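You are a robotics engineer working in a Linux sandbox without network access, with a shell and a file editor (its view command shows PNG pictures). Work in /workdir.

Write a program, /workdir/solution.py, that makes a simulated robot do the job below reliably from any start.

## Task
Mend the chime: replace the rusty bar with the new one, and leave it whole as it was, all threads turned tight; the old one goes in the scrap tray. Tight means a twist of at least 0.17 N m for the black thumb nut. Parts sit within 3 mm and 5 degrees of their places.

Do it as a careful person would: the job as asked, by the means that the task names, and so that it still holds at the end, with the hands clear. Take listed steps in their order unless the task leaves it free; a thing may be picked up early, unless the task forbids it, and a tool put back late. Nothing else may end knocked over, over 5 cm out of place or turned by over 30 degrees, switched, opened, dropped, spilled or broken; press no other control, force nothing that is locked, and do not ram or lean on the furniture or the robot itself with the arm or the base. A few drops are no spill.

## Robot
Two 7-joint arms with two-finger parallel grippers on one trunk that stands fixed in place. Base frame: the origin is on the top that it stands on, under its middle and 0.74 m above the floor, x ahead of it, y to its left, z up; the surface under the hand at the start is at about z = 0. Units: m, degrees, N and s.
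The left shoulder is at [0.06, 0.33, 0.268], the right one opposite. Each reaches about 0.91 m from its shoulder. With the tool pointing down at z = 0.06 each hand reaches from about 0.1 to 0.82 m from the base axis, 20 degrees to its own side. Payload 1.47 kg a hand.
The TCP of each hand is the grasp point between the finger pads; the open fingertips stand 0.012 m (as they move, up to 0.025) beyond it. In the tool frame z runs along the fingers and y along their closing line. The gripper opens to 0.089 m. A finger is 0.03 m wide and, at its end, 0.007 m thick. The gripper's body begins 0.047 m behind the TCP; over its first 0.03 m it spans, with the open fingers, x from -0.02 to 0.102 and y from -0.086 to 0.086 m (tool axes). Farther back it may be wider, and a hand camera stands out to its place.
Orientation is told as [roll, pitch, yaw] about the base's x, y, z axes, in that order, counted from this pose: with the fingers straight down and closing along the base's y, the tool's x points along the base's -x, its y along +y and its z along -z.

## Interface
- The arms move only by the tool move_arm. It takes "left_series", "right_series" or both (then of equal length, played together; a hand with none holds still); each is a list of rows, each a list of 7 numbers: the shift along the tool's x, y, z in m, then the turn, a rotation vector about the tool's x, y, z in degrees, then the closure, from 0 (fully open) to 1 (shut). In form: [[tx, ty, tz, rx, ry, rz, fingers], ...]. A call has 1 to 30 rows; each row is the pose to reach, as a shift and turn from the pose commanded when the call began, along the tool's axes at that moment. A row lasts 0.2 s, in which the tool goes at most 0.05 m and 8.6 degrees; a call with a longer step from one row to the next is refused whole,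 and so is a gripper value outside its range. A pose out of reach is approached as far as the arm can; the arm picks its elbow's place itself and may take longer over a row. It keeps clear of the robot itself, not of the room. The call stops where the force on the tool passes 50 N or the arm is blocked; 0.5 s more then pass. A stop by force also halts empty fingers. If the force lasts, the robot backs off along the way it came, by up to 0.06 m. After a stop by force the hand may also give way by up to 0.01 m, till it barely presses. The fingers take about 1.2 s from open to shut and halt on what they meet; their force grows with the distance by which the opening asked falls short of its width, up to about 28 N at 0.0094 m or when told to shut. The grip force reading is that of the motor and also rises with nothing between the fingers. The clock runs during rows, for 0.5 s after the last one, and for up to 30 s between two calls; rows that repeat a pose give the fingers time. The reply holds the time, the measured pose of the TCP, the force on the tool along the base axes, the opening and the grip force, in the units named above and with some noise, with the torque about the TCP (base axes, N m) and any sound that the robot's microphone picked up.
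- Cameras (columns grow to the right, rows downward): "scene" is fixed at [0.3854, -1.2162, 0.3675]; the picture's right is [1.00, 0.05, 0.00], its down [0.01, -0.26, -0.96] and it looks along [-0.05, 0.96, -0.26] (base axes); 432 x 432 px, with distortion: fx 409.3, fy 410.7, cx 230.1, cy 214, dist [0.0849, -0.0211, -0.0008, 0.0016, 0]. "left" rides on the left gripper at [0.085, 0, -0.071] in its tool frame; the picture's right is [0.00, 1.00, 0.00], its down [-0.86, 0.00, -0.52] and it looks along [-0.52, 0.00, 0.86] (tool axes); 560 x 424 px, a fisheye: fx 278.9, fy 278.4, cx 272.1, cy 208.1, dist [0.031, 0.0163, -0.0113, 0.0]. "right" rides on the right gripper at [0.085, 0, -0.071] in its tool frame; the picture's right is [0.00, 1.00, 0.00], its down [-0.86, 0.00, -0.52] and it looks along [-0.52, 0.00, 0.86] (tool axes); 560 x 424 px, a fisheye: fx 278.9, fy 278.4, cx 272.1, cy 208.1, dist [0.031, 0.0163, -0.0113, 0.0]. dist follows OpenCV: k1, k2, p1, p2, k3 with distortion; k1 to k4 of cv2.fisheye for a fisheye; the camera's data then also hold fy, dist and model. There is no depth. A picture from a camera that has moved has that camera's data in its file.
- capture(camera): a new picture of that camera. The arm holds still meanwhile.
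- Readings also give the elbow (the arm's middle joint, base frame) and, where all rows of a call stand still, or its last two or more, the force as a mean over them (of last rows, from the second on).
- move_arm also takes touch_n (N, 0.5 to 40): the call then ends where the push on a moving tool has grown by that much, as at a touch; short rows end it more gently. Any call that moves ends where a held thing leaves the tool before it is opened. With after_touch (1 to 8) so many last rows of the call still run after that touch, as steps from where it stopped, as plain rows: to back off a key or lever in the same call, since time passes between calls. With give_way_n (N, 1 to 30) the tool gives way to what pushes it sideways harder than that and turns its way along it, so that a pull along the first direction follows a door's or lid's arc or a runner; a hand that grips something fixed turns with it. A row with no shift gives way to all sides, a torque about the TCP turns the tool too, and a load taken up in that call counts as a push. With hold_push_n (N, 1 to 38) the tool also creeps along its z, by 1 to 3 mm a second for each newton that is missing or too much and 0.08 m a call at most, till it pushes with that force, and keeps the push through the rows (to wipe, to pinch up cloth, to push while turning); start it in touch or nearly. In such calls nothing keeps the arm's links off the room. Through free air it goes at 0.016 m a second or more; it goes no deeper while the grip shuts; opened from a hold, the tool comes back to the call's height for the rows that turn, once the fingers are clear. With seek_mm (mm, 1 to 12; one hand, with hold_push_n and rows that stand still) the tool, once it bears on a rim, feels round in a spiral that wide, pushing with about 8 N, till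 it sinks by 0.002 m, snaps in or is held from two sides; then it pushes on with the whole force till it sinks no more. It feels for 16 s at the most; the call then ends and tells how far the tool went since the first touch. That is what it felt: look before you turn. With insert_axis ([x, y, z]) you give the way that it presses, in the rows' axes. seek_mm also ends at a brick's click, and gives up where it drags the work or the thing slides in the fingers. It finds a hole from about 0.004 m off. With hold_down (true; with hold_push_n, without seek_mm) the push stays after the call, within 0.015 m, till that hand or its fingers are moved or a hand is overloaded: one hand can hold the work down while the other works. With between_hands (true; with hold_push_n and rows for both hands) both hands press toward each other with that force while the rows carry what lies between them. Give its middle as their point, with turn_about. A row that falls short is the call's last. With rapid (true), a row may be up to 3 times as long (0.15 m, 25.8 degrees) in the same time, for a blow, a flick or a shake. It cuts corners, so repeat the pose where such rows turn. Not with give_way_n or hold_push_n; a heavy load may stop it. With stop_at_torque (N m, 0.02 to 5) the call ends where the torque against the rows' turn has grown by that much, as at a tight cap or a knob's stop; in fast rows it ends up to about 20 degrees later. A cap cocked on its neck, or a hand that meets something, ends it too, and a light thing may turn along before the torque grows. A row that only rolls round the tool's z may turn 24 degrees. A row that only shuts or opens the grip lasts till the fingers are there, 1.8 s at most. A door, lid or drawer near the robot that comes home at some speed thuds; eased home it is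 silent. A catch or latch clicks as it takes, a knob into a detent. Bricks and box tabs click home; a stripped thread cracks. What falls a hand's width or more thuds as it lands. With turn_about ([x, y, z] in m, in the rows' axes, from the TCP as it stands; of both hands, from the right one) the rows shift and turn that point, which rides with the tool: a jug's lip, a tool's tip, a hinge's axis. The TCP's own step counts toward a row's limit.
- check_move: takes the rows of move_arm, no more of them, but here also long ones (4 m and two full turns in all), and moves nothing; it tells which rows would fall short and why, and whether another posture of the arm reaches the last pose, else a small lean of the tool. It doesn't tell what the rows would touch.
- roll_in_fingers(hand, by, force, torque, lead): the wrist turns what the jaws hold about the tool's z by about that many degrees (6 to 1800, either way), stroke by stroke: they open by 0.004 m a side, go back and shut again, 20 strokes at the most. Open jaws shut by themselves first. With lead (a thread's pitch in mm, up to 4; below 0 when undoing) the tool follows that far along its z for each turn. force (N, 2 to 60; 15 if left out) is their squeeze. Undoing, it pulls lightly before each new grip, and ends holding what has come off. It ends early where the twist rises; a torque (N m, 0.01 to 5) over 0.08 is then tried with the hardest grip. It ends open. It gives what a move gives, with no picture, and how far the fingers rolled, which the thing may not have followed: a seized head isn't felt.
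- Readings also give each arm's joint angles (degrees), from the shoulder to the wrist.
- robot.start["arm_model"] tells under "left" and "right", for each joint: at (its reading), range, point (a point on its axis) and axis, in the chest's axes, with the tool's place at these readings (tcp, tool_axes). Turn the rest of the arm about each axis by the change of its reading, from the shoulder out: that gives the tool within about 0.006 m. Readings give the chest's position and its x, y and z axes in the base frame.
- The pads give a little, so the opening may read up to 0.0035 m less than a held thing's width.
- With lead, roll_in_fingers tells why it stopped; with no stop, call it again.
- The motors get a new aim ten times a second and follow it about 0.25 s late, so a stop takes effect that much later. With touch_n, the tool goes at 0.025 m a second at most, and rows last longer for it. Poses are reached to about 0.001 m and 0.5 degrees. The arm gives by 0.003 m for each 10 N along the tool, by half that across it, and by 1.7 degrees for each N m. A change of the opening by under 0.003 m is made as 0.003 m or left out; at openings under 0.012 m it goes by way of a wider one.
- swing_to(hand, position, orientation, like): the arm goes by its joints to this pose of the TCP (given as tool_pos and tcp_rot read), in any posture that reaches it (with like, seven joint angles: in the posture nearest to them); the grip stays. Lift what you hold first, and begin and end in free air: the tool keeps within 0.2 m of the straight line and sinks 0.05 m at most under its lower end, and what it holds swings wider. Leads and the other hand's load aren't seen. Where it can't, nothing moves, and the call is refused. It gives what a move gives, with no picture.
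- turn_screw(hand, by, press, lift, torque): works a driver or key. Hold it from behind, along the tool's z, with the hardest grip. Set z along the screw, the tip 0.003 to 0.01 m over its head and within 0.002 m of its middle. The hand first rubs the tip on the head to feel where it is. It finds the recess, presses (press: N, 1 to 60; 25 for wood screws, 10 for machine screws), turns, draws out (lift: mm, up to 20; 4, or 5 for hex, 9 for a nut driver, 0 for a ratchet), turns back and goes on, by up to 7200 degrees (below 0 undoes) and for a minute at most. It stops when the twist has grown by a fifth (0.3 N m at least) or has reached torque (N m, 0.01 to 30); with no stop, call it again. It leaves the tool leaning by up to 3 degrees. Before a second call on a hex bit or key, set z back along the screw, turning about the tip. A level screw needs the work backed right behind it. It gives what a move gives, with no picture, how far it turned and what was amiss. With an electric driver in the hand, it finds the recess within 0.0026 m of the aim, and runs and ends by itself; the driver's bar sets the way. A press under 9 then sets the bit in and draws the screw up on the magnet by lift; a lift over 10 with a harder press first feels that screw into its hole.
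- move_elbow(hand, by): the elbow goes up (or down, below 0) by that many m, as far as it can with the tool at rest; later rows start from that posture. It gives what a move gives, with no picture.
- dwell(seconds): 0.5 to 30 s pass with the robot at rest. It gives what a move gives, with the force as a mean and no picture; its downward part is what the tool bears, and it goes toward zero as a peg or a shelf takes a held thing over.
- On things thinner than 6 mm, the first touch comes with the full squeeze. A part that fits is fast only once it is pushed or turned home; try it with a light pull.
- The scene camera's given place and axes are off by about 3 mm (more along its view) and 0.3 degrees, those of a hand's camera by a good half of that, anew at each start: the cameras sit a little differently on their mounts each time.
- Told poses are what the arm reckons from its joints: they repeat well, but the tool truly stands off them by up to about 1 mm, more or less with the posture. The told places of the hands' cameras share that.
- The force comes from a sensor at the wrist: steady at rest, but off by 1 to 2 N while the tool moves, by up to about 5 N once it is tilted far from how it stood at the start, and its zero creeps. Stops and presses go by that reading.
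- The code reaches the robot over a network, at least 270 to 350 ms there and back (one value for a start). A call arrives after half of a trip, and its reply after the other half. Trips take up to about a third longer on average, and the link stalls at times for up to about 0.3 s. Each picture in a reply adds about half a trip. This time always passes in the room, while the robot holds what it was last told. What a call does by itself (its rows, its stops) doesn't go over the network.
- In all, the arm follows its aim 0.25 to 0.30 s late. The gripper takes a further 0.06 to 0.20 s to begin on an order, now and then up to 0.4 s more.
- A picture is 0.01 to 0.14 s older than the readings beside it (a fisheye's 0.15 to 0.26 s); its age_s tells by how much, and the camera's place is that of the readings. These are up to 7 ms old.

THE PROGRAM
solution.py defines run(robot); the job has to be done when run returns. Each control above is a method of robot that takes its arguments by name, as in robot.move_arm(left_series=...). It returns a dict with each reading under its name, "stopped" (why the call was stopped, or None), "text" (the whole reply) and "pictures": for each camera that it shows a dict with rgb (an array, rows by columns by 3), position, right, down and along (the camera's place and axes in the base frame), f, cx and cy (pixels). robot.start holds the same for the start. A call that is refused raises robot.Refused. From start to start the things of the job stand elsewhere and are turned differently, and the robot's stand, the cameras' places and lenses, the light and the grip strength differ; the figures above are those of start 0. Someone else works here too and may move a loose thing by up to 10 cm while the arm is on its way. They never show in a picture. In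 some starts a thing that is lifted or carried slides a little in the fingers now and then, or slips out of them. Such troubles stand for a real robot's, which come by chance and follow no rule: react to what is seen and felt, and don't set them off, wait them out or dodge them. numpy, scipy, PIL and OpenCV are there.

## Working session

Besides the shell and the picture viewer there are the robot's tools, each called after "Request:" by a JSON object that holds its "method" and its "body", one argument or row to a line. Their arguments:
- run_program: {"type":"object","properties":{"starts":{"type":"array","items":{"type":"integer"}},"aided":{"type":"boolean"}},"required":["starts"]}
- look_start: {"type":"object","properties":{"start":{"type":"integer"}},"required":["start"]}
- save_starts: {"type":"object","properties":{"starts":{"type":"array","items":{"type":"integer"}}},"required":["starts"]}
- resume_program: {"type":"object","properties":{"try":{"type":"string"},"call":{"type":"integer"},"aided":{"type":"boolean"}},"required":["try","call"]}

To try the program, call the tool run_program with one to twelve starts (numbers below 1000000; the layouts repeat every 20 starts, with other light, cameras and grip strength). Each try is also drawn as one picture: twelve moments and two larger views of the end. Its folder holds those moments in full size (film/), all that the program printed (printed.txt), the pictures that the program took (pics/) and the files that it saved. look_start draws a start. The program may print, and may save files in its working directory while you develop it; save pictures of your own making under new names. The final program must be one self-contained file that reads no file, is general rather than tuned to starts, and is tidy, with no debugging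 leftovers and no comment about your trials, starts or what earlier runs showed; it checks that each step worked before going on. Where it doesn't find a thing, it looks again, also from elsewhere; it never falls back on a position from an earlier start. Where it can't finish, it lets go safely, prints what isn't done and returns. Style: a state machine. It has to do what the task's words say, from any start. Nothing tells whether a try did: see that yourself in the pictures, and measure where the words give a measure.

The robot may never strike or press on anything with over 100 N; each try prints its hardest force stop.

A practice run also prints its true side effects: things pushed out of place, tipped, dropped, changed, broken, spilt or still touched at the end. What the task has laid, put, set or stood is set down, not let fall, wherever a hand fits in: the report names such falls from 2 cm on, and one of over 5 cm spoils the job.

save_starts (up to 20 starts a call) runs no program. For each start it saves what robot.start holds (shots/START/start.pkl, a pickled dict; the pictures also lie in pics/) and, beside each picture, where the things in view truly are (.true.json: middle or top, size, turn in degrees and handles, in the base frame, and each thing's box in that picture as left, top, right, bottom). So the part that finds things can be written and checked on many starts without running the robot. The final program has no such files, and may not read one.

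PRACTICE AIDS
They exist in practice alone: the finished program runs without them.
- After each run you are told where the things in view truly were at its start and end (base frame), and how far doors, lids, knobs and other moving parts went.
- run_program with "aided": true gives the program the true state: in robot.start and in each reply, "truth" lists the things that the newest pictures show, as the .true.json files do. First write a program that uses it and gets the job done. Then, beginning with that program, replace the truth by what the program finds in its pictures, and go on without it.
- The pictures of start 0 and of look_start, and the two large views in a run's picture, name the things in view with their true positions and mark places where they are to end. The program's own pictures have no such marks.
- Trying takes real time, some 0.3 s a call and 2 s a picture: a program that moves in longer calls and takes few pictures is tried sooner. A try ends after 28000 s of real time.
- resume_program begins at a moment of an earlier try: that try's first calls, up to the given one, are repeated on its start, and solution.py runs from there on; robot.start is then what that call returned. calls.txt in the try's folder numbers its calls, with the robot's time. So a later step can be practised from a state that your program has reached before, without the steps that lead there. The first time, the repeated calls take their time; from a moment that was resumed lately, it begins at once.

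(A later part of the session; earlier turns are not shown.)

```bash
cd /workdir && ls && cat head.py see.py
```

```text
__pycache__
a2.py
aided1.py
arm.py
col.py
geo.py
head.py
kin.py
lib0.py
lib1.py
mk.sh
mont.py
off.py
p1.py
p10.py
p2.py
p3.py
p4.py
p5.py
p6.py
p7.py
p8.py
p9.py
pics
pk.py
q1.py
q2.py
q3.py
q4.py
q5.py
runs
see.py
shapes.py
short.py
shots
solution.py
start0
t1.py
t10.py
t11.py
t12.py
t13.py
t14.py
t15.py
t16.py
t2.py
t3.py
t4.py
t5.py
t6.py
t7.py
t8.py
t9.py
tmp
import math
from collections import namedtuple

import cv2
import numpy as np
from scipy.spatial.transform import Rotation

UP = np.array([0.0, 0.0, 1.0])
FLAT = np.array([1.0, 1.0, 0.0])


# ---------------------------------------------------------------- geometry

def wrap(degrees, period=360.0):
    return (degrees + period / 2) % period - period / 2


def bearing(vector):
    return math.degrees(math.atan2(vector[1], vector[0]))


def toward(degrees):
    return np.array([math.cos(math.radians(degrees)), math.sin(math.radians(degrees)), 0.0])


def span(vector):
    """Length of a vector as seen from above."""
    return math.hypot(vector[0], vector[1])


def at_height(point, z):
    return np.array([point[0], point[1], z])


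class Pose:
    """A place p and axes R (as columns) in the base frame."""

    def __init__(self, p, R):
        self.p, self.R = np.array(p, float), np.array(R, float)

    @staticmethod
    def level(p, yaw):
        return Pose(p, Rotation.from_euler("z", yaw, degrees=True).as_matrix())

    @property
    def yaw(self):
        return bearing(self.R[:, 0])

    @property
    def tilt(self):
        return math.degrees(math.acos(min(1.0, abs(self.R[2, 2]))))

    def out(self, points):
        return self.p + np.asarray(points, float) @ self.R.T

    def into(self, points):
        return (np.asarray(points, float) - self.p) @ self.R

    def then(self, local):
        return Pose(self.out(local.p), self.R @ local.R)

    def sees(self, other):
        return Pose(self.into(other.p), self.R.T @ other.R)

    def inverse(self):
        return Pose(-self.p @ self.R, self.R.T)

    def shifted(self, shift):
        return Pose(self.p + shift, self.R)

    def nudged(self, change):
        """Shifted and turned (rotation vector, radians) along its own axes."""
        return Pose(self.out(change[:3]), self.R @ cv2.Rodrigues(np.array(change[3:], float))[0])

    def facing(self, yaw):
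        """The same pose of a thing that is alike at both ends, with its x nearest to this yaw."""
        return self if abs(wrap(self.yaw - yaw)) <= 90 else Pose(self.p, self.R * [-1, -1, 1])


# ---------------------------------------------------------------- pictures

CAMERA = Pose([0.085, 0.0, -0.071], [[0.0, -0.85607, -0.51687], [1.0, 0.0, 0.0], [0.0, -0.51687, 0.85607]])

# Ranges of log(R/G) and of log(B/G), taken against the green of the table.
HUES = {
    "green": ((-0.30, 0.14), (-0.35, 0.20)),
    "wood": ((0.41, 0.84), (-1.70, -0.06)),
    "pale": ((0.15, 0.44), (-0.10, 0.45)),
    "steel": ((0.15, 0.44), (-0.05, 0.45)),
    "brass": ((0.25, 0.60), (-3.00, -0.25)),
    "rust": ((0.79, 1.35), (-4.00, -0.45)),
    "red": ((1.15, 6.00), (-0.45, 3.00)),
}


def ramp(x, low, high):
    return np.clip((x - low) / (high - low), 0.0, 1.0)


def within(x, low, high, soft):
    return ramp(np.minimum(x - low, high - x), -soft, soft)


def sample(image, pixels):
    """Values of an image at pixel places of shape (rows, columns, 2); zero outside."""
    return cv2.remap(image, np.ascontiguousarray(pixels, np.float32), None, cv2.INTER_LINEAR)


class View:
    """One picture of a hand's fisheye camera, with the fingers and the hand masked out."""

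    def __init__(self, picture, mount, opening):
        self.lens, self.mount = picture, mount
        self.told = Pose(picture["position"],
                         np.column_stack([picture["right"], picture["down"], picture["along"]]))
        self.tool = self.told.then(CAMERA.inverse())
        self.rgb = cv2.GaussianBlur(picture["rgb"].astype(np.float32), (0, 0), 0.6)
        logs = np.log(self.rgb + 2.0)
        tone = np.dstack([logs[..., 0] - logs[..., 1], logs[..., 2] - logs[..., 1],
                          np.log(self.rgb.mean(axis=2) + 2.0)])
        table = (tone[..., 0] < -0.15) & (tone[..., 1] < 0.05) & (self.rgb[..., 1] > 40)
        self.tone = tone - (np.median(tone[table], axis=0) if table.sum() > 500
                            else np.float32([-0.3, -0.2, 4.6]))
        self.maps = {}
        self.clear = np.ones(self.rgb.shape[:2], np.float32)
        self.mask_hand(opening)

    @property
    def camera(self):
        return self.told.nudged(self.mount)

    def project(self, points, camera=None):
        x, y, z = np.moveaxis((camera or self.camera).into(points), -1, 0)
        off = np.hypot(x, y) + 1e-12
        angle = np.arctan2(off, z)
        bent = angle * np.polyval([*self.lens["dist"][3::-1], 1.0], np.minimum(angle, 1.2) ** 2)
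        return np.stack([self.lens["cx"] + self.lens["f"] * x * bent / off,
                         self.lens["cy"] + self.lens["fy"] * y * bent / off], axis=-1)

    def mask(self, points, margin=3):
        """Leaves the outline of these base-frame points out of all later searches."""
        hull = cv2.convexHull(np.round(self.project(points)).astype(np.int32))
        cv2.fillConvexPoly(self.clear, hull, 0.0)
        cv2.polylines(self.clear, [hull], True, 0.0, 2 * margin)

    def mask_hand(self, opening):
        rows, columns = np.indices(self.clear.shape)
        off = np.hypot(columns - self.lens["cx"], rows - self.lens["cy"])
        self.clear[off > 1.06 * self.lens["f"]] = 0.0
        self.clear[int(self.project(self.tool.out([0.028, 0.0, -0.047]))[1]):] = 0.0
        self.clear[:2] = self.clear[:, :2] = self.clear[:, -2:] = 0.0
        gap = opening / 2
        tip = 0.025 - 0.013 * (opening / 0.089) ** 3
        pad = [(x, gap + y, tip - z) for x in (-0.015, 0.015)
               for y, z in ((0, 0), (0.007, 0), (0, 0.045), (0.018, 0.045))]
        link = [(x, y, z) for x in (-0.016, 0.016) for y, z in
                ((gap + 0.004, tip - 0.04), (gap + 0.02, tip - 0.04), (gap + 0.045, -0.045),
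                 (gap + 0.045, -0.06), (gap + 0.004, -0.06))]
        for side in (-1, 1):
            for piece in (pad, link):
                self.mask(self.tool.out(np.array(piece) * [1, side, 1]), margin=2)

    def likeness(self, kind, points):
        """From -1 (unlike) to 1 (like this kind) at a grid of base-frame points; 0 where unseen."""
        pixels = self.project(points)
        return (2 * np.clip(sample(self[kind], pixels), 0, 1) - 1) * sample(self.clear, pixels)

    def __getitem__(self, kind):
        """How much each pixel looks like this kind of surface."""
        if kind not in self.maps:
            red, blue, light = np.moveaxis(self.tone, -1, 0)
            if kind == "shade":
                value = -2.0 * light
            elif kind == "black":
                value = 0.3 - 2.0 * light - 2.0 * np.hypot(red - 0.3, blue - 0.2)
            else:
                value = within(red, *HUES[kind][0], 0.05) * within(blue, *HUES[kind][1], 0.1)
                if kind in ("pale", "steel"):
                    value *= ramp(light, -0.7, -0.3)
            self.maps[kind] = np.ascontiguousarray(value, np.float32)
        return self.maps[kind]


# ---------------------------------------------------------------- shapes

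class Part:
    """An upright block or cylinder, or a flat mark, told from its surroundings by its kind."""

    def __init__(self, kind, half, heights, middle=(0.0, 0.0), bevel=0.0, fine=False, step=0.004):
        self.kind, self.heights, self.bevel, self.fine = kind, heights, bevel, fine
        if np.isscalar(half):
            count = max(12, round(2 * math.pi * half / step))
            self.outward = np.array([toward(360.0 * k / count) for k in range(count)])
            rim, half = self.outward * half, (0.9 * half, 0.9 * half)
        else:
            rim, outward = [], []
            for k in range(4):
                normal, along = toward(90 * k), toward(90 * k + 90)
                length = half[1 - k % 2] - min(0.003, 0.15 * min(half)) - bevel
                count = max(1 if fine else 16, round(2 * length / step))
                for share in (2 * np.arange(count) + 1) / count - 1:
                    rim.append(normal * half[k % 2] + along * length * share)
                    outward.append(normal)
            rim, self.outward = np.array(rim), np.array(outward)
        self.rim = rim + [*middle, 0.0]
        self.box = np.array([[middle[0] - half[0], middle[1] - half[1], heights[0]],
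                             [middle[0] + half[0], middle[1] + half[1], heights[1]]])

    def outline(self, eye):
        """Points of the silhouette: the lower rim of the faces that the eye sees, else the upper."""
        slant = np.arctan2(np.sum((eye - self.rim) * self.outward, axis=1), eye[2] - self.heights[1])
        z = np.where(slant > 0, self.heights[0] + self.bevel, self.heights[1] - self.bevel)
        return self.rim + self.outward * self.bevel * (np.cos(slant) - 1)[:, None] \
            + UP * (z - self.bevel * np.sin(slant))[:, None]

    def hides(self, points, eye):
        if self.heights[0] == self.heights[1]:
            return np.zeros(len(points), bool)
        box = self.box + np.array([[-0.001, -0.001, 0.0], [0.001, 0.001, -0.0005]])
        ends = (box[:, None, :] - points) / (eye - points + 1e-12)
        return np.maximum(ends.min(axis=0).max(axis=1), 0.0) < ends.max(axis=0).min(axis=1)


def corners(part):
    return np.array([[x, y, z] for x in part.box[:, 0] for y in part.box[:, 1] for z in part.box[:, 2]])


# ---------------------------------------------------------------- fitting shapes to pictures

Edges = namedtuple("Edges", "view points normals marks visible")


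class Fit(namedtuple("Fit", "pose share doubt")):
    """A pose, the share of the visible outline that it matches and the doubt (m) about its place."""

    @property
    def sound(self):
        return self.share > 0.55 and self.doubt < 0.0015


FREE, SET, TILT = 0.02, 1e-5, 0.2
ON_TOP = (FREE, FREE, 0.0005, 0.002, 0.002, TILT)
LEVEL = (FREE, FREE, FREE, SET, SET, TILT)
ANY_WAY = (FREE, FREE, FREE, TILT, TILT, TILT)
ROUND = (FREE, FREE, SET, SET, SET, SET)
MOUNT_PLAY = (0.002, 0.002, 0.005, 0.004, 0.004, 0.004)


def find_edges(view, shape, pose, reach):
    """Looks across the shape's expected outline, up to reach pixels, for the true one."""
    eye = pose.into(view.camera.p)
    offsets = np.arange(-reach - 2.5, reach + 2.6, 0.5)
    points, normals, marks, visible = [], [], [], 0
    for part in shape:
        if part.kind is None or (part.fine and reach > 4):
            continue
        rim = part.outline(eye)
        here = view.project(pose.out(rim))
        seen = sample(view.clear, here[None])[0] > 0.99
        for other in shape:
            if other is not part:
                seen &= ~other.hides(rim, eye)
        if not seen.any():
            continue
        rim, outward, here = rim[seen], part.outward[seen], here[seen]
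        along = view.project(pose.out(rim + 1e-4 * np.cross(UP, outward))) - here
        along /= np.linalg.norm(along, axis=1)[:, None]
        normal = along[:, ::-1] * [1, -1]
        normal *= np.sign(np.sum((view.project(pose.out(rim + 1e-4 * outward)) - here) * normal, axis=1))[:, None]
        line = here[:, None] + offsets[:, None] * normal[:, None]
        colour = sum(sample(view.rgb, line + k * along[:, None]) for k in (-1, 0, 1)) / 3
        likeness = sample(view[part.kind], line)
        slope = np.linalg.norm(colour[:, 2:] - colour[:, :-2], axis=2)[:, 3:-3]
        left, peak, right = slope[:, :-2], slope[:, 1:-1], slope[:, 2:]
        drop = likeness[:, 1:-9] - likeness[:, 9:-1]
        if part.kind == "steel":
            shade = sample(view["shade"], line)
            drop = np.maximum(drop, likeness[:, 1:-9] * np.minimum(2 * np.abs(shade[:, 1:-9] - shade[:, 9:-1]), 0.7))
        good = (peak >= left) & (peak > right) & (peak > 1.5) & (drop > 0.3) \
            & (sample(view.clear, line)[:, 5:-5] > 0.99)
        score = good * np.sqrt(peak) * np.minimum(drop, 1.0) / (1 + (offsets[5:-5] / reach) ** 2)
        best = np.arange(len(rim)), score.argmax(axis=1)
        bend = np.minimum(left[best] - 2 * peak[best] + right[best], -1e-6)
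        shift = offsets[5:-5][best[1]] + 0.25 * (left[best] - right[best]) / bend
        hit = good[best]
        points.append(rim[hit])
        normals.append(normal[hit])
        marks.append((here + shift[:, None] * normal)[hit])
        visible += len(rim)
    if not points:
        return Edges(view, np.zeros((0, 3)), np.zeros((0, 2)), np.zeros((0, 2)), 0)
    return Edges(view, np.vstack(points), np.vstack(normals), np.vstack(marks), visible)


def fit(views, shape, guess, play=ON_TOP, reaches=(10, 6, 3, 2), calibrate=False):
    """Moves the shape, within its play, until its outline lies on the edges in the pictures.

    With calibrate, the camera's seat on the hand is corrected as well.
    """
    mount = views[0].mount
    scale = np.array([*play, *MOUNT_PLAY] if calibrate else play)
    state = np.concatenate([np.zeros(6), mount])[:len(scale)] / scale

    def misses(state):
        values = state * scale
        pose = guess.nudged(values[:6])
        return np.concatenate([
            np.sum((e.view.project(pose.out(e.points), e.view.told.nudged(values[6:] if calibrate else mount))
                    - e.marks) * e.normals, axis=1) for e in edges])

    for reach in reaches:
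        edges = [find_edges(view, shape, guess.nudged((state * scale)[:6]), reach) for view in views]
        for width in (reach / 2, reach / 3, reach / 4, reach / 4):
            miss = misses(state)
            slopes = np.column_stack([(misses(state + 1e-3 * unit) - miss) / 1e-3
                                      for unit in np.eye(len(state))])
            weight = 1 / (1 + (miss / width) ** 2) ** 2
            stiffness = slopes.T @ (slopes * weight[:, None]) + np.eye(len(state))
            state = state - np.linalg.solve(stiffness, slopes.T @ (weight * miss) + state)
        if calibrate:
            mount[:] = (state * scale)[6:]
    spread = np.linalg.inv(stiffness)[:2, :2] * np.outer(scale[:2], scale[:2])
    return Fit(guess.nudged((state * scale)[:6]),
               np.sum(np.abs(misses(state)) < 1.0) / max(1, sum(e.visible for e in edges)),
               math.sqrt(np.linalg.eigvalsh(spread)[-1]))


Patch = namedtuple("Patch", "kind z half middle hole weight", defaults=((0.0, 0.0), (0.0, 0.0), 1.0))


def seek(view, pattern, around, radius, foot=0.0, grain=0.003, yaws=range(0, 180, 5), count=3):
    """The level poses near a place at which a pattern of coloured patches matches best."""
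    size = max(np.hypot(*np.add(patch.half, np.abs(patch.middle))) for patch in pattern)
    inner, border = round(radius / grain), math.ceil(size / grain)
    line = np.arange(-inner - border, inner + border + 1) * grain
    grid = np.dstack([*np.meshgrid(line, line), np.zeros((len(line),) * 2)]) + at_height(around, foot)
    plans = [view.likeness(patch.kind, grid + UP * patch.z) for patch in pattern]
    stencil = np.dstack(np.meshgrid(line[inner:-inner], line[inner:-inner]))
    scores = np.zeros((len(yaws), 2 * inner + 1, 2 * inner + 1))
    for score, yaw in zip(scores, yaws):
        local = stencil @ Pose.level(UP, yaw).R[:2, :2]
        for patch, plan in zip(pattern, plans):
            off = np.abs(local - patch.middle)
            inside = (off < patch.half).all(axis=2) & ~(off < patch.hole).all(axis=2)
            score += patch.weight * cv2.matchTemplate(plan, inside.astype(np.float32), cv2.TM_CCORR) / inside.sum()
    scores /= sum(abs(patch.weight) for patch in pattern)
    found, apart = [], max(2, round(0.02 / grain))
    for _ in range(count):
        turn, row, column = np.unravel_index(scores.argmax(), scores.shape)
        if scores[turn, row, column] < 0.35:
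            break
        found.append((Pose.level(grid[row + border, column + border], yaws[turn]), scores[turn, row, column]))
        scores[:, max(0, row - apart):row + apart + 1, max(0, column - apart):column + apart + 1] = -1
    return found
```

```bash
cd /workdir && cat shapes.py arm.py
```

```text
# ---------------------------------------------------------------- the things of the job
# Each has its origin in the middle of its foot and its x (called u) along its length.

Thing = namedtuple("Thing", "name shape pattern grain yaws grip", defaults=(None,))
Grip = namedtuple("Grip", "height width opening across")  # TCP over the foot; hand's x to the length

LEDGE, SEAT, STUD_TOP, CARD_REST, TRAY_FLOOR = 0.018, 0.050, 0.061, 0.0172, 0.004
STUD_U, BAR_V, BAR_THICK = 0.0455, 0.046, 0.004
NUT_RADIUS, NUT_HIGH = 0.0125, 0.016
HALF_TURN = range(0, 180, 5)


def cover_shape(foot):
    top = foot + 0.06
    return [Part("pale", (0.1045, 0.0755), (foot, top), step=0.005),
            Part("wood", (0.02, 0.06), (top, top + 0.018), bevel=0.003),
            *(Part("shade", (0.0014, 0.05), (top + 0.0004,) * 2, (side * (0.04 + 0.009 * k), 0.0),
                   fine=True, step=0.02) for side in (-1, 1) for k in range(7))]


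def cover_pattern(foot):
    return [Patch("pale", foot + 0.06, (0.1, 0.072), hole=(0.03, 0.08)),
            Patch("wood", foot + 0.078, (0.018, 0.058)),
            Patch("pale", 0.0, (0.19, 0.13), hole=(0.15, 0.1), weight=-0.5)]


def open_chime(brass_v):
    """The chime without its cover; the parts that come off only hide what lies behind them."""
    shape = [BOARD,
             Part("pale", (0.1005, 0.0713), (LEDGE, 0.0246), bevel=0.002),
             Part("brass", (0.086, 0.014), (SEAT, SEAT + BAR_THICK), (0.0, brass_v)),
             Part(None, (0.077, 0.015), (SEAT, SEAT + BAR_THICK), (0.0, -brass_v)),
             *(Part(None, (0.083, 0.02), (0.024, 0.042), (0.0, v)) for v in (-BAR_V, BAR_V)),
             *(Part("black" if v == brass_v else None, NUT_RADIUS, (0.06, 0.07), (u, v), bevel=0.0005)
               for u in (-STUD_U, STUD_U) for v in (-BAR_V, BAR_V))]
    pattern = [Patch("brass", SEAT + BAR_THICK, (0.085, 0.013), (0.0, brass_v), weight=0.5),
               Patch("wood", LEDGE, (0.148, 0.088), hole=(0.104, 0.09)),
               Patch("wood", LEDGE, (0.17, 0.11), hole=(0.153, 0.093), weight=-1.0)]
    return Thing("chime", shape, pattern, 0.004, range(0, 360, 5))


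def bar(name, kind, opening):
    return Thing(name, [Part(kind, (0.076, 0.014), (0.0, BAR_THICK), step=0.005)],
                 [Patch(kind, BAR_THICK, (0.075, 0.013)),
                  Patch(kind, BAR_THICK, (0.09, 0.026), hole=(0.079, 0.017), weight=-1.0)],
                 0.002, range(0, 180, 4), Grip(0.0185, 0.028, opening, 0))


def nut(head):
    """A thumb nut with its knurled head between these heights."""
    return Thing("thumb nut",
                 [Part("black", NUT_RADIUS, head, bevel=0.0005, step=0.002),
                  Part("shade", 0.0032, (NUT_HIGH, NUT_HIGH), fine=True, step=0.0013)],
                 [Patch("black", 0.011, (0.009, 0.009)),
                  Patch("black", 0.011, (0.022, 0.022), hole=(0.015, 0.015), weight=-1.0)],
                 0.0015, [0], Grip(0.0265, 0.025, 0.042, None))


BOARD = Part("wood", (0.15, 0.09), (0.0, LEDGE), bevel=0.003, step=0.006)
CLOSED_CHIME = Thing("chime", [BOARD, *cover_shape(LEDGE)], cover_pattern(LEDGE), 0.004, HALF_TURN)
COVER = Thing("cover", cover_shape(0.0), cover_pattern(0.0), 0.004, HALF_TURN, Grip(0.0855, 0.04, 0.07, 90))
OLD_BAR, NEW_BAR = bar("rusty bar", "rust", 0.037), bar("new bar", "steel", 0.046)
NUT, UPTURNED_NUT = nut((0.006, NUT_HIGH)), nut((0.0, 0.01))
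TRAY = Thing("scrap tray", [Part("red", (0.1, 0.055), (0.0, 0.025), bevel=0.002)],
             [Patch("red", 0.025, (0.098, 0.053)),
              Patch("red", 0.025, (0.12, 0.075), hole=(0.104, 0.059), weight=-1.0)], 0.004, HALF_TURN)


def recognise(view, thing, around, radius, feet=(0.0,), play=ON_TOP):
    """The best fit of a thing that stands near a place at one of these heights, or None."""
    fits = [(score, fit([view], thing.shape, guess, play))
            for foot in feet
            for guess, score in seek(view, thing.pattern, around, radius, foot, thing.grain, thing.yaws)]
    fits = [(score * found.share, found) for score, found in fits if found.sound]
    return max(fits, key=lambda pair: pair[0])[1] if fits else None


# ---------------------------------------------------------------- the arms

class Setback(Exception):
    """A step did not work out; it may be tried again."""


WIDE, SAFE_HEIGHT = 0.089, 0.33
DOWN = np.diag([1.0, -1.0, -1.0])
READ_AXES = np.diag([-1.0, 1.0, -1.0])


def hand(point, heading, lean=0.0):
    """A tool pose with the fingers down, the camera side toward heading and dipped by lean."""
    return Pose(point, Rotation.from_euler("yz", [lean, heading], degrees=True).as_matrix() @ DOWN)


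def heading_and_tilt(R):
    axis = np.cross(-UP, R[:, 2])
    tilt = axis / max(np.linalg.norm(axis), 1e-9) * math.atan2(np.linalg.norm(axis), -R[2, 2])
    return bearing(Rotation.from_rotvec(-tilt).apply(R[:, 0])), tilt


def angle_of(R):
    return math.degrees(Rotation.from_matrix(R).magnitude())


class Item:
    """A loose thing and where it was last."""

    def __init__(self, thing, pose):
        self.thing, self.pose = thing, pose


class Arm:
    def __init__(self, robot, name):
        self.robot, self.name = robot, name
        self.sense = 1 if name == "left" else -1
        self.shoulder = np.array([0.06, 0.33 * self.sense, 0.0])
        self.mount = np.zeros(6)  # how the camera truly sits, against its told place
        self.bias = np.zeros(3)   # from the told place of the tool to the one that the pictures go by
        self.load, self.hold = None, None  # the item in the fingers and its pose in the tool's frame
        self.closure = 0.0
        self.reply = robot.start
        self.aim = self.tool

    def read(self, key):
        return self.reply[f"{self.name}_{key}"]

    @property
    def tool(self):
        axes = Rotation.from_euler("xyz", self.read("tcp_rot"), degrees=True).as_matrix() @ READ_AXES
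        return Pose(self.bias + self.read("tool_pos"), axes)

    @property
    def heading(self):
        return heading_and_tilt(self.aim.R)[0]

    def look(self):
        picture = self.robot.capture(camera=self.name)["pictures"][self.name]
        view = View(picture, self.mount, self.read("grip_width"))
        drift = 0.3 * (view.tool.p - self.tool.p)
        self.bias, self.aim = self.bias + drift, self.aim.shifted(drift)
        return view

    def check_load(self):
        if self.load:
            item, item.pose = self.load, self.tool.then(self.hold)
            if "left the tool" in self.reply["text"] or self.read("grip_width") < 0.4 * item.thing.grip.width:
                self.load = None
                raise Setback(f"the {item.thing.name} slipped from the fingers")

    def play(self, poses, closure=None, **options):
        """Runs through the poses; False where a touch or a twist ended that early."""
        self.closure = self.closure if closure is None else closure
        while poses:
            steps = [self.aim.sees(pose) for pose in poses[:30]]
            count = next((k for k, step in enumerate(steps) if angle_of(step.R) > 160), len(steps))
            rows = [[*map(float, step.p), *map(float, Rotation.from_matrix(step.R).as_rotvec(degrees=True)),
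                     self.closure] for step in steps[:count]]
            self.reply = self.robot.move_arm(**{f"{self.name}_series": rows}, **options)
            goal, poses = poses[count - 1], poses[count:]
            stopped, short = self.reply["stopped"], "out of reach" in self.reply["text"]
            self.aim = self.tool if stopped or short or "hold_push_n" in options else goal
            self.check_load()
            if stopped and options:
                return False
            if stopped or (short and np.linalg.norm(goal.p - self.tool.p) > 0.008):
                raise Setback(f"the {self.name} arm fell short: {stopped or 'out of reach'}")
        return True

    def move(self, goal, width=None, step=0.035, rest=0, **options):
        """Goes straight to a pose, turning the way round that keeps the wrist within its range."""
        (first, first_tilt), (last, last_tilt) = heading_and_tilt(self.aim.R), heading_and_tilt(goal.R)
        swept = wrap(bearing(goal.p - self.shoulder) - bearing(self.aim.p - self.shoulder))
        wrist = self.sense * self.read("joint angles")[6] - swept
        spin = wrap(last - first + wrist) - wrist
        turn = abs(spin) + math.degrees(np.linalg.norm(last_tilt - first_tilt))
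        count = max(1, math.ceil(max(np.linalg.norm(goal.p - self.aim.p) / step, turn / 7.5)))
        poses = [Pose(self.aim.p + k * (goal.p - self.aim.p),
                      Rotation.from_rotvec(first_tilt + k * (last_tilt - first_tilt)).as_matrix()
                      @ hand(UP, first + k * spin).R) for k in np.arange(1, count + 1) / count]
        return self.play(poses + poses[-1:] * rest, None if width is None else 1 - width / WIDE, **options)

    def go(self, point, heading=None, **options):
        return self.move(hand(point, self.heading if heading is None else heading), **options)

    def shift(self, shift, **options):
        return self.move(self.aim.shifted(shift), **options)

    def rise(self, height, **options):
        if self.aim.p[2] < height - 0.002:
            self.shift(UP * (height - self.aim.p[2]), **options)

    def settle(self, goal, **options):
        """Goes to a pose and takes out the play of the joints."""
        self.move(goal, rest=1, **options)
        for _ in range(4):
            miss = self.tool.sees(goal)
            if span(goal.p - self.tool.p) < 0.0003 and angle_of(miss.R) < 0.3:
                break
            self.move(self.aim.then(miss), rest=1)

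    def fingers(self, width):
        self.load = None
        self.play([self.aim], 1 - width / WIDE)

    def carrying(self, pose):
        """The tool pose that brings the load to this pose."""
        return pose.then(self.hold.inverse())

    def roll(self, **options):
        """Turns a nut stroke by stroke; tells why that stopped, or None."""
        self.reply = self.robot.roll_in_fingers(hand=self.name, **options)
        self.aim = self.tool
        self.closure = 1.0 if self.read("grasp_force") > 5 else max(0.0, 1 - self.read("grip_width") / WIDE)
        return self.reply["stopped"]

    def swing(self, pose, like):
        angles = Rotation.from_matrix(pose.R @ READ_AXES).as_euler("xyz", degrees=True)
        self.reply = self.robot.swing_to(hand=self.name, position=[*map(float, pose.p - self.bias)],
                                         orientation=[*map(float, angles)], like=[*map(float, like)])
        self.aim = self.tool
```

```bash
cd /workdir && cat a2.py
```

```text
def job(robot):
    arms=[Arm(robot,'left'),Arm(robot,'right')]
    for n in ('door chime base','new bar','scrap tray','chime cover'):
        try: T(robot.start,n)
        except KeyError: pass
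    for a in arms:
        a.go([*a.p[:2],max(0.33,a.p[2])])
    for a in arms:
        a.go(heading=bearing(a.p-a.shoulder)); r=a.snap('survey')
        for n in ('door chime base','new bar','scrap tray','chime cover'):
            try: T(r,n)
            except KeyError: pass
    b=LAST['door chime base']; c=np.array([*b['centre'][:2],0.]); yaw=b['yaw']
    near,far=sorted(arms,key=lambda a:np.linalg.norm(a.shoulder-c))
    U=turn(yaw)[:,0]; V=turn(yaw)[:,1]; s=np.sign((far.shoulder-near.shoulder)@V); W=s*V
    def P(u,w,z): return c+U*u+W*w+UP*z
    def Hd(phi): return yaw+s*phi
    def upd(r):
        nonlocal c,yaw,U,V,W
        b=T(r,'door chime base'); c=np.array([*b['centre'][:2],0.]); yaw=b['yaw']; U=turn(yaw)[:,0]; V=turn(yaw)[:,1]; W=s*V
    def held(a,tag,name):
        r=a.snap(tag); p,R=a.measured(); t=T(r,name,p); d=R.T@(np.array(t['centre'])-p)
        print('   held',a.reply['clock'],name,d,'yaw',round(wrap(t['yaw']-a.heading),1),'tilt',t['tilt'],'w',a.read('grip_width')); return t
    def take(a,name,guess,dh,dz,width,top,tag,nut=False):
        for k in range(4):
            r=a.snap(tag); t=T(r,name,guess); g=np.array(t['centre']); h=a.heading if nut else a.heading+(t['yaw']+dh-a.heading+90)%180-90
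            a.go([*g[:2],max(a.p[2],g[2]+dz+top)],h,width=width); a.go([*g[:2],g[2]+dz+top],h,rest=1); a.snap(tag)
            ok=a.go([*g[:2],g[2]+dz],step=0.005,touch_n=4); t=T(a.snap(tag+'low'),name,guess); d=np.array(t['centre'])-g
            if np.linalg.norm(d)>0.003 or not ok:
                print('MOVED',name,a.reply['clock'],d,ok,a.p[2]-g[2]-dz); guess=np.array(t['centre']); a.shift(UP*0.06); continue
            a.fingers(0); a.show('took '+name); return held(a,tag+'held',name)
        raise RuntimeError('take')
    def rest(): far.go([*far.p[:2],0.33]); far.go(far.shoulder+U*0.3+UP*0.35,Hd(0),width=0.089)
    def park():
        near.go([*near.p[:2],0.3]); d=P(0.445,-0.21,0)-near.shoulder; d/=np.linalg.norm(d); b=bearing(d); p=near.shoulder+d*0.475+UP*0.36
        near.go(p,b,width=0.089); j=b*np.sign(-near.shoulder[1]); near.swing(p,b,[-140,0,j+140,90,0,90,0]); return p,b,j
    def unpark(pk): near.swing(pk[0],pk[1],[pk[2],0,0,90,0,90,0])
    near.go(P(0.42,-s*0.12,0.33),Hd(0)); near.snap('nearA'); near.go(P(0.25,-s*0.03,0.33),Hd(0)); near.snap('nearA'); near.go(P(0.24,0,0.2),Hd(0),width=0); near.snap('nearB')
    far.go(P(-0.02,0.02,0.33),Hd(90)); far.snap('cover0')
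    far.go(P(0,0,0.19),Hd(40),rest=1); far.snap('cover1'); far.go(P(0,0,0.19),Hd(130),rest=1); far.snap('cover2'); far.go(P(0,0,0.17),Hd(90),width=0.07,rest=1); upd(far.snap('cover3'))
    hold=P(0.139,0,0.047)
    near.go(hold+U*0.04+UP*0.06,Hd(0),25); near.go(hold+UP*0.008,lean=25); near.shift(-UP*0.016,step=0.002,touch_n=3); near.shift(-UP*0.004,rest=2); near.show('holding')
    take(far,'chime cover',c,s*90,0.0465,0.07,0.04,'cover'); f=[]
    for i in range(10):
        far.shift(UP*0.003,rest=2); f.append(far.read('ft_force')[2])
        if 'pop' in far.reply['text']: break
    print('pull',f); held(far,'popped','chime cover')
    far.shift(-UP*0.02,step=0.0015,touch_n=2.5); held(far,'loose','chime cover'); far.fingers(0.07); far.shift(UP*0.06); far.snap('loose'); rest()
    near.shift(UP*0.03+U*0.01); near.go(P(0.16,0,0.19),Hd(0),width=0.07); near.go(P(0.0,0,0.19),Hd(90)); near.show()
    take(near,'chime cover',c,s*90,0.0465,0.07,0.04,'ncover')
    near.go([*near.p[:2],0.172],step=0.015); held(near,'coverheld','chime cover')
    gate=P(0.29,-s*0.02,0.172); spot=P(0.47,-s*0.21,0.135)
    near.go(gate,step=0.02); held(near,'coverheld','chime cover'); near.go(spot,step=0.02); t=held(near,'coverheld','chime cover')
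    near.shift(-UP*(t['foot_top_z'][0]-0.008),step=0.015); near.shift(-UP*0.02,step=0.002,touch_n=2.5); near.fingers(0.07); near.shift(UP*0.1); near.snap('coverdown')
    pk=park()
    far.go(P(0,0,0.33),Hd(90)); far.go(P(0,0,0.2))
    for phi in (130,75,20): far.go(P(0,0,0.17),Hd(phi),rest=1); r=far.snap('open')
    upd(r); rb=T(r,'rusty bar'); wr=np.sign((rb['centre']-c)@W)*0.046; print('rusty side v',wr*s)
    rests={1:(0.125,-0.03),-1:(0.125,0.032)}
    for k in (1,-1):
        far.go(P(k*0.0455,wr,0.115),Hd(60),width=0.04,rest=1); r=far.snap('overnut'); n=np.array(T(r,'black thumb nut',P(k*0.0455,wr,0.06))['centre'])
        far.go([*n[:2],0.081],rest=1)
        for i in range(6):
            st=far.roll(by=-1800,lead=-1.0)
            if st: break
        held(far,'nutheld','black thumb nut')
        far.go([*far.p[:2],0.105],step=0.01); held(far,'nutheld','black thumb nut')
        far.go(P(0.125,wr,0.105),Hd(0),step=0.02); far.go(P(*rests[k],0.075),step=0.02); t=held(far,'nutheld','black thumb nut')
        far.shift(-UP*(t['centre'][2]-0.032),step=0.015); far.shift(-UP*0.016,step=0.0015,touch_n=2.5); far.fingers(0.04); far.go(P(*rests[k],0.115)); far.snap('nutdown')
    far.go(P(0,0,0.17),Hd(75),width=0.089); upd(far.snap('nonuts')); rest(); unpark(pk)
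    t=LAST['scrap tray']; tc=np.array([*t['centre'][:2],0]); near.go(tc+UP*0.3,Hd(0)); near.go(tc+UP*0.2); near.snap('tray')
    gate=P(0.18,-s*0.02,0.17)
    near.go(gate,Hd(0)); near.go(P(0.03,0,0.17),Hd(80),rest=1); near.snap('nopen'); near.go(P(0.03,0,0.17),Hd(40),rest=1); near.snap('nopen'); near.go(P(0.03,0,0.17),Hd(0),rest=1); upd(near.snap('nopen'))
    take(near,'rusty bar',c,0,0.0165,0.037,0.04,'old')
    near.shift(UP*0.015,step=0.003); near.go([*near.p[:2],0.1],step=0.015); held(near,'oldheld','rusty bar')
    near.go(P(0.22,-s*0.03,0.1),step=0.02); held(near,'oldheld','rusty bar')
    near.go(tc+UP*0.07,step=0.02); r=near.snap('overtray'); t=T(r,'scrap tray'); print('tray moved',np.array(t['centre'][:2])-tc[:2]); tc=np.array([*t['centre'][:2],0]); near.go(tc+UP*0.07,near.heading+(t['yaw']-near.heading+90)%180-90,step=0.02); held(near,'oldheld','rusty bar')
    near.go(tc+UP*0.038,step=0.02); near.shift(-UP*0.015,step=0.0015,touch_n=3); near.fingers(0.045); near.go(tc+UP*0.17); r=near.snap('olddown')
    t=T(r,'new bar'); near.go([*t['centre'][:2],0.17],Hd(0),width=0.06,rest=1)
    take(near,'new bar',c,0,0.0165,0.05,0.05,'new')
    near.go([*near.p[:2],0.1],step=0.015); held(near,'newheld','new bar')
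    near.go(P(0.2,wr,0.1),Hd(0),step=0.02); held(near,'newheld','new bar')
    near.go(P(0,wr,0.1),step=0.02,rest=1); t=held(near,'newheld','new bar'); upd(near.last)
    near.go(near.measured()[0]+(P(0,wr,0.068)-t['centre']),step=0.01,rest=1); t=held(near,'newheld','new bar')
    near.go(near.measured()[0]+(P(0,wr,0)-t['centre'])*[1,1,0],rest=1); t=held(near,'newheld','new bar')
    near.shift(-UP*0.022,step=0.0015,touch_n=3); t=held(near,'newheld','new bar'); near.fingers(0.037); near.go([*near.p[:2],0.125]); r=near.snap('newdown'); print(P(0,wr,0),T(r,'new bar'))
    near.go(gate,width=0.089); pk=park()
    far.go(P(0,0,0.33),Hd(75)); far.go(P(0,0,0.17),rest=1); upd(far.snap('withnew'))
    def snug(k,w,limit):
        far.go(P(k*0.0455,w,0.115),Hd(0)+15,width=0.04,rest=1); r=far.snap('overnut'); t=T(r,'black thumb nut',P(k*0.0455,w,0.06)); y0=t['yaw']-T(r,'door chime base')['yaw']
        far.go([*t['centre'][:2],0.081],rest=1); far.fingers(0); m=[]
        for i in range(limit):
            far.play([(far.p,attitude(far.heading-3),1.0)]); m.append(far.read('moment')[2])
            if len(m)>=4 and np.mean(m[-4:])>=0.24: break
        far.fingers(0.04); far.go([*far.p[:2],0.115]); r=far.snap('snug'); print('snug',m,wrap(T(r,'black thumb nut',far.p)['yaw']-T(r,'door chime base')['yaw']-y0)); upd(r)
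    for k in (-1,1):
        far.go(P(*rests[k],0.115),Hd(0),width=0.045,rest=1)
        take(far,'black thumb nut',P(*rests[k],0.026),0,0.0185,0.045,0.04,'loosenut',True)
        far.go([*far.p[:2],0.105],step=0.015); held(far,'nutheld','black thumb nut')
        far.go(P(0.125,wr,0.105),step=0.02); far.go(P(k*0.0455,wr,0.105),Hd(60)+60,step=0.02,rest=1); t=held(far,'nutheld','black thumb nut'); upd(far.last)
        far.go(far.measured()[0]+(P(k*0.0455,wr,0.075)-t['centre']),rest=1); t=held(far,'nutheld','black thumb nut')
        far.shift(-UP*0.015,step=0.0007,touch_n=2.5); t=held(far,'nutheld','black thumb nut'); print('   on',t['centre'],P(k*0.0455,wr,0),T(far.last,'door chime base')['centre']-c); h=far.heading
        far.play([(far.p,attitude(h-12*i),1.0) for i in range(1,11)],hold_push_n=4); t=held(far,'nutheld','black thumb nut'); upd(far.last)
        print('   started',t['centre'],P(k*0.0455,wr,0))
        if np.hypot(*(t['centre']-P(k*0.0455,wr,0))[:2])>0.003: raise RuntimeError('missed stud')
        far.fingers(0.036); far.go([*t['centre'][:2],0.086],Hd(60))
        for i in range(5):
            if far.roll(by=1800,lead=1.0,torque=0.25): break
        far.go([*far.p[:2],0.115]); upd(far.snap('tight')); snug(k,wr,30)
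    for k in (1,-1): snug(k,-wr,9)
    far.go(P(0,0,0.17),Hd(90),width=0.089,rest=1); upd(far.snap('done')); rest(); unpark(pk)
    near.go([*spot[:2],0.2],Hd(90),width=0.07)
    take(near,'chime cover',c,s*90,0.0465,0.07,0.04,'coveraside')
    near.go([*near.p[:2],0.135],step=0.015); held(near,'coverheld','chime cover')
    near.go(P(0.29,-s*0.02,0.172),Hd(90),step=0.02); held(near,'coverheld','chime cover'); near.go(P(0,0,0.172),Hd(90),step=0.02,rest=1); t=held(near,'coverheld','chime cover')
    near.go(near.measured()[0]+(c-t['centre'])*[1,1,0],near.heading+wrap(yaw-t['yaw']),rest=1); t=held(near,'coverheld','chime cover')
    near.shift(-UP*(t['foot_top_z'][0]-0.035),step=0.005,touch_n=4); t=held(near,'coverheld','chime cover')
    near.shift(-UP*0.025,step=0.002,touch_n=4); print(held(near,'coverheld','chime cover'))
    for f in (10,16,22,28,34):
        near.play([(near.p,near.R,1.0)]*8,hold_push_n=f); near.show(f'press{f}')
        if 'snap' in near.reply['text']: break
    near.fingers(0.07); near.go(P(0,0,0.19),width=0.089); r=near.snap('end'); print('END',T(r,'chime cover'),T(r,'door chime base')); near.go(P(0.2,0,0.25),Hd(0))
def run(robot):
    try: job(robot)
    except Exception:
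        print(traceback.format_exc()[-400:]); _print('stopped')
        for n in ('left','right'):
            a=LIVE[n]
            if a.p[2]<0.25 and a.read('grip_width')<0.003:
                a.closure=0; a.resync(); a.go([*a.p[:2],0.17]); r=a.snap('drop'); print([(t['name'],t['centre'],t['yaw'],t['tilt']) for t in r['truth'] if 'centre' in t and t['name'] in('new bar','rusty bar','chime cover','black thumb nut')])
```

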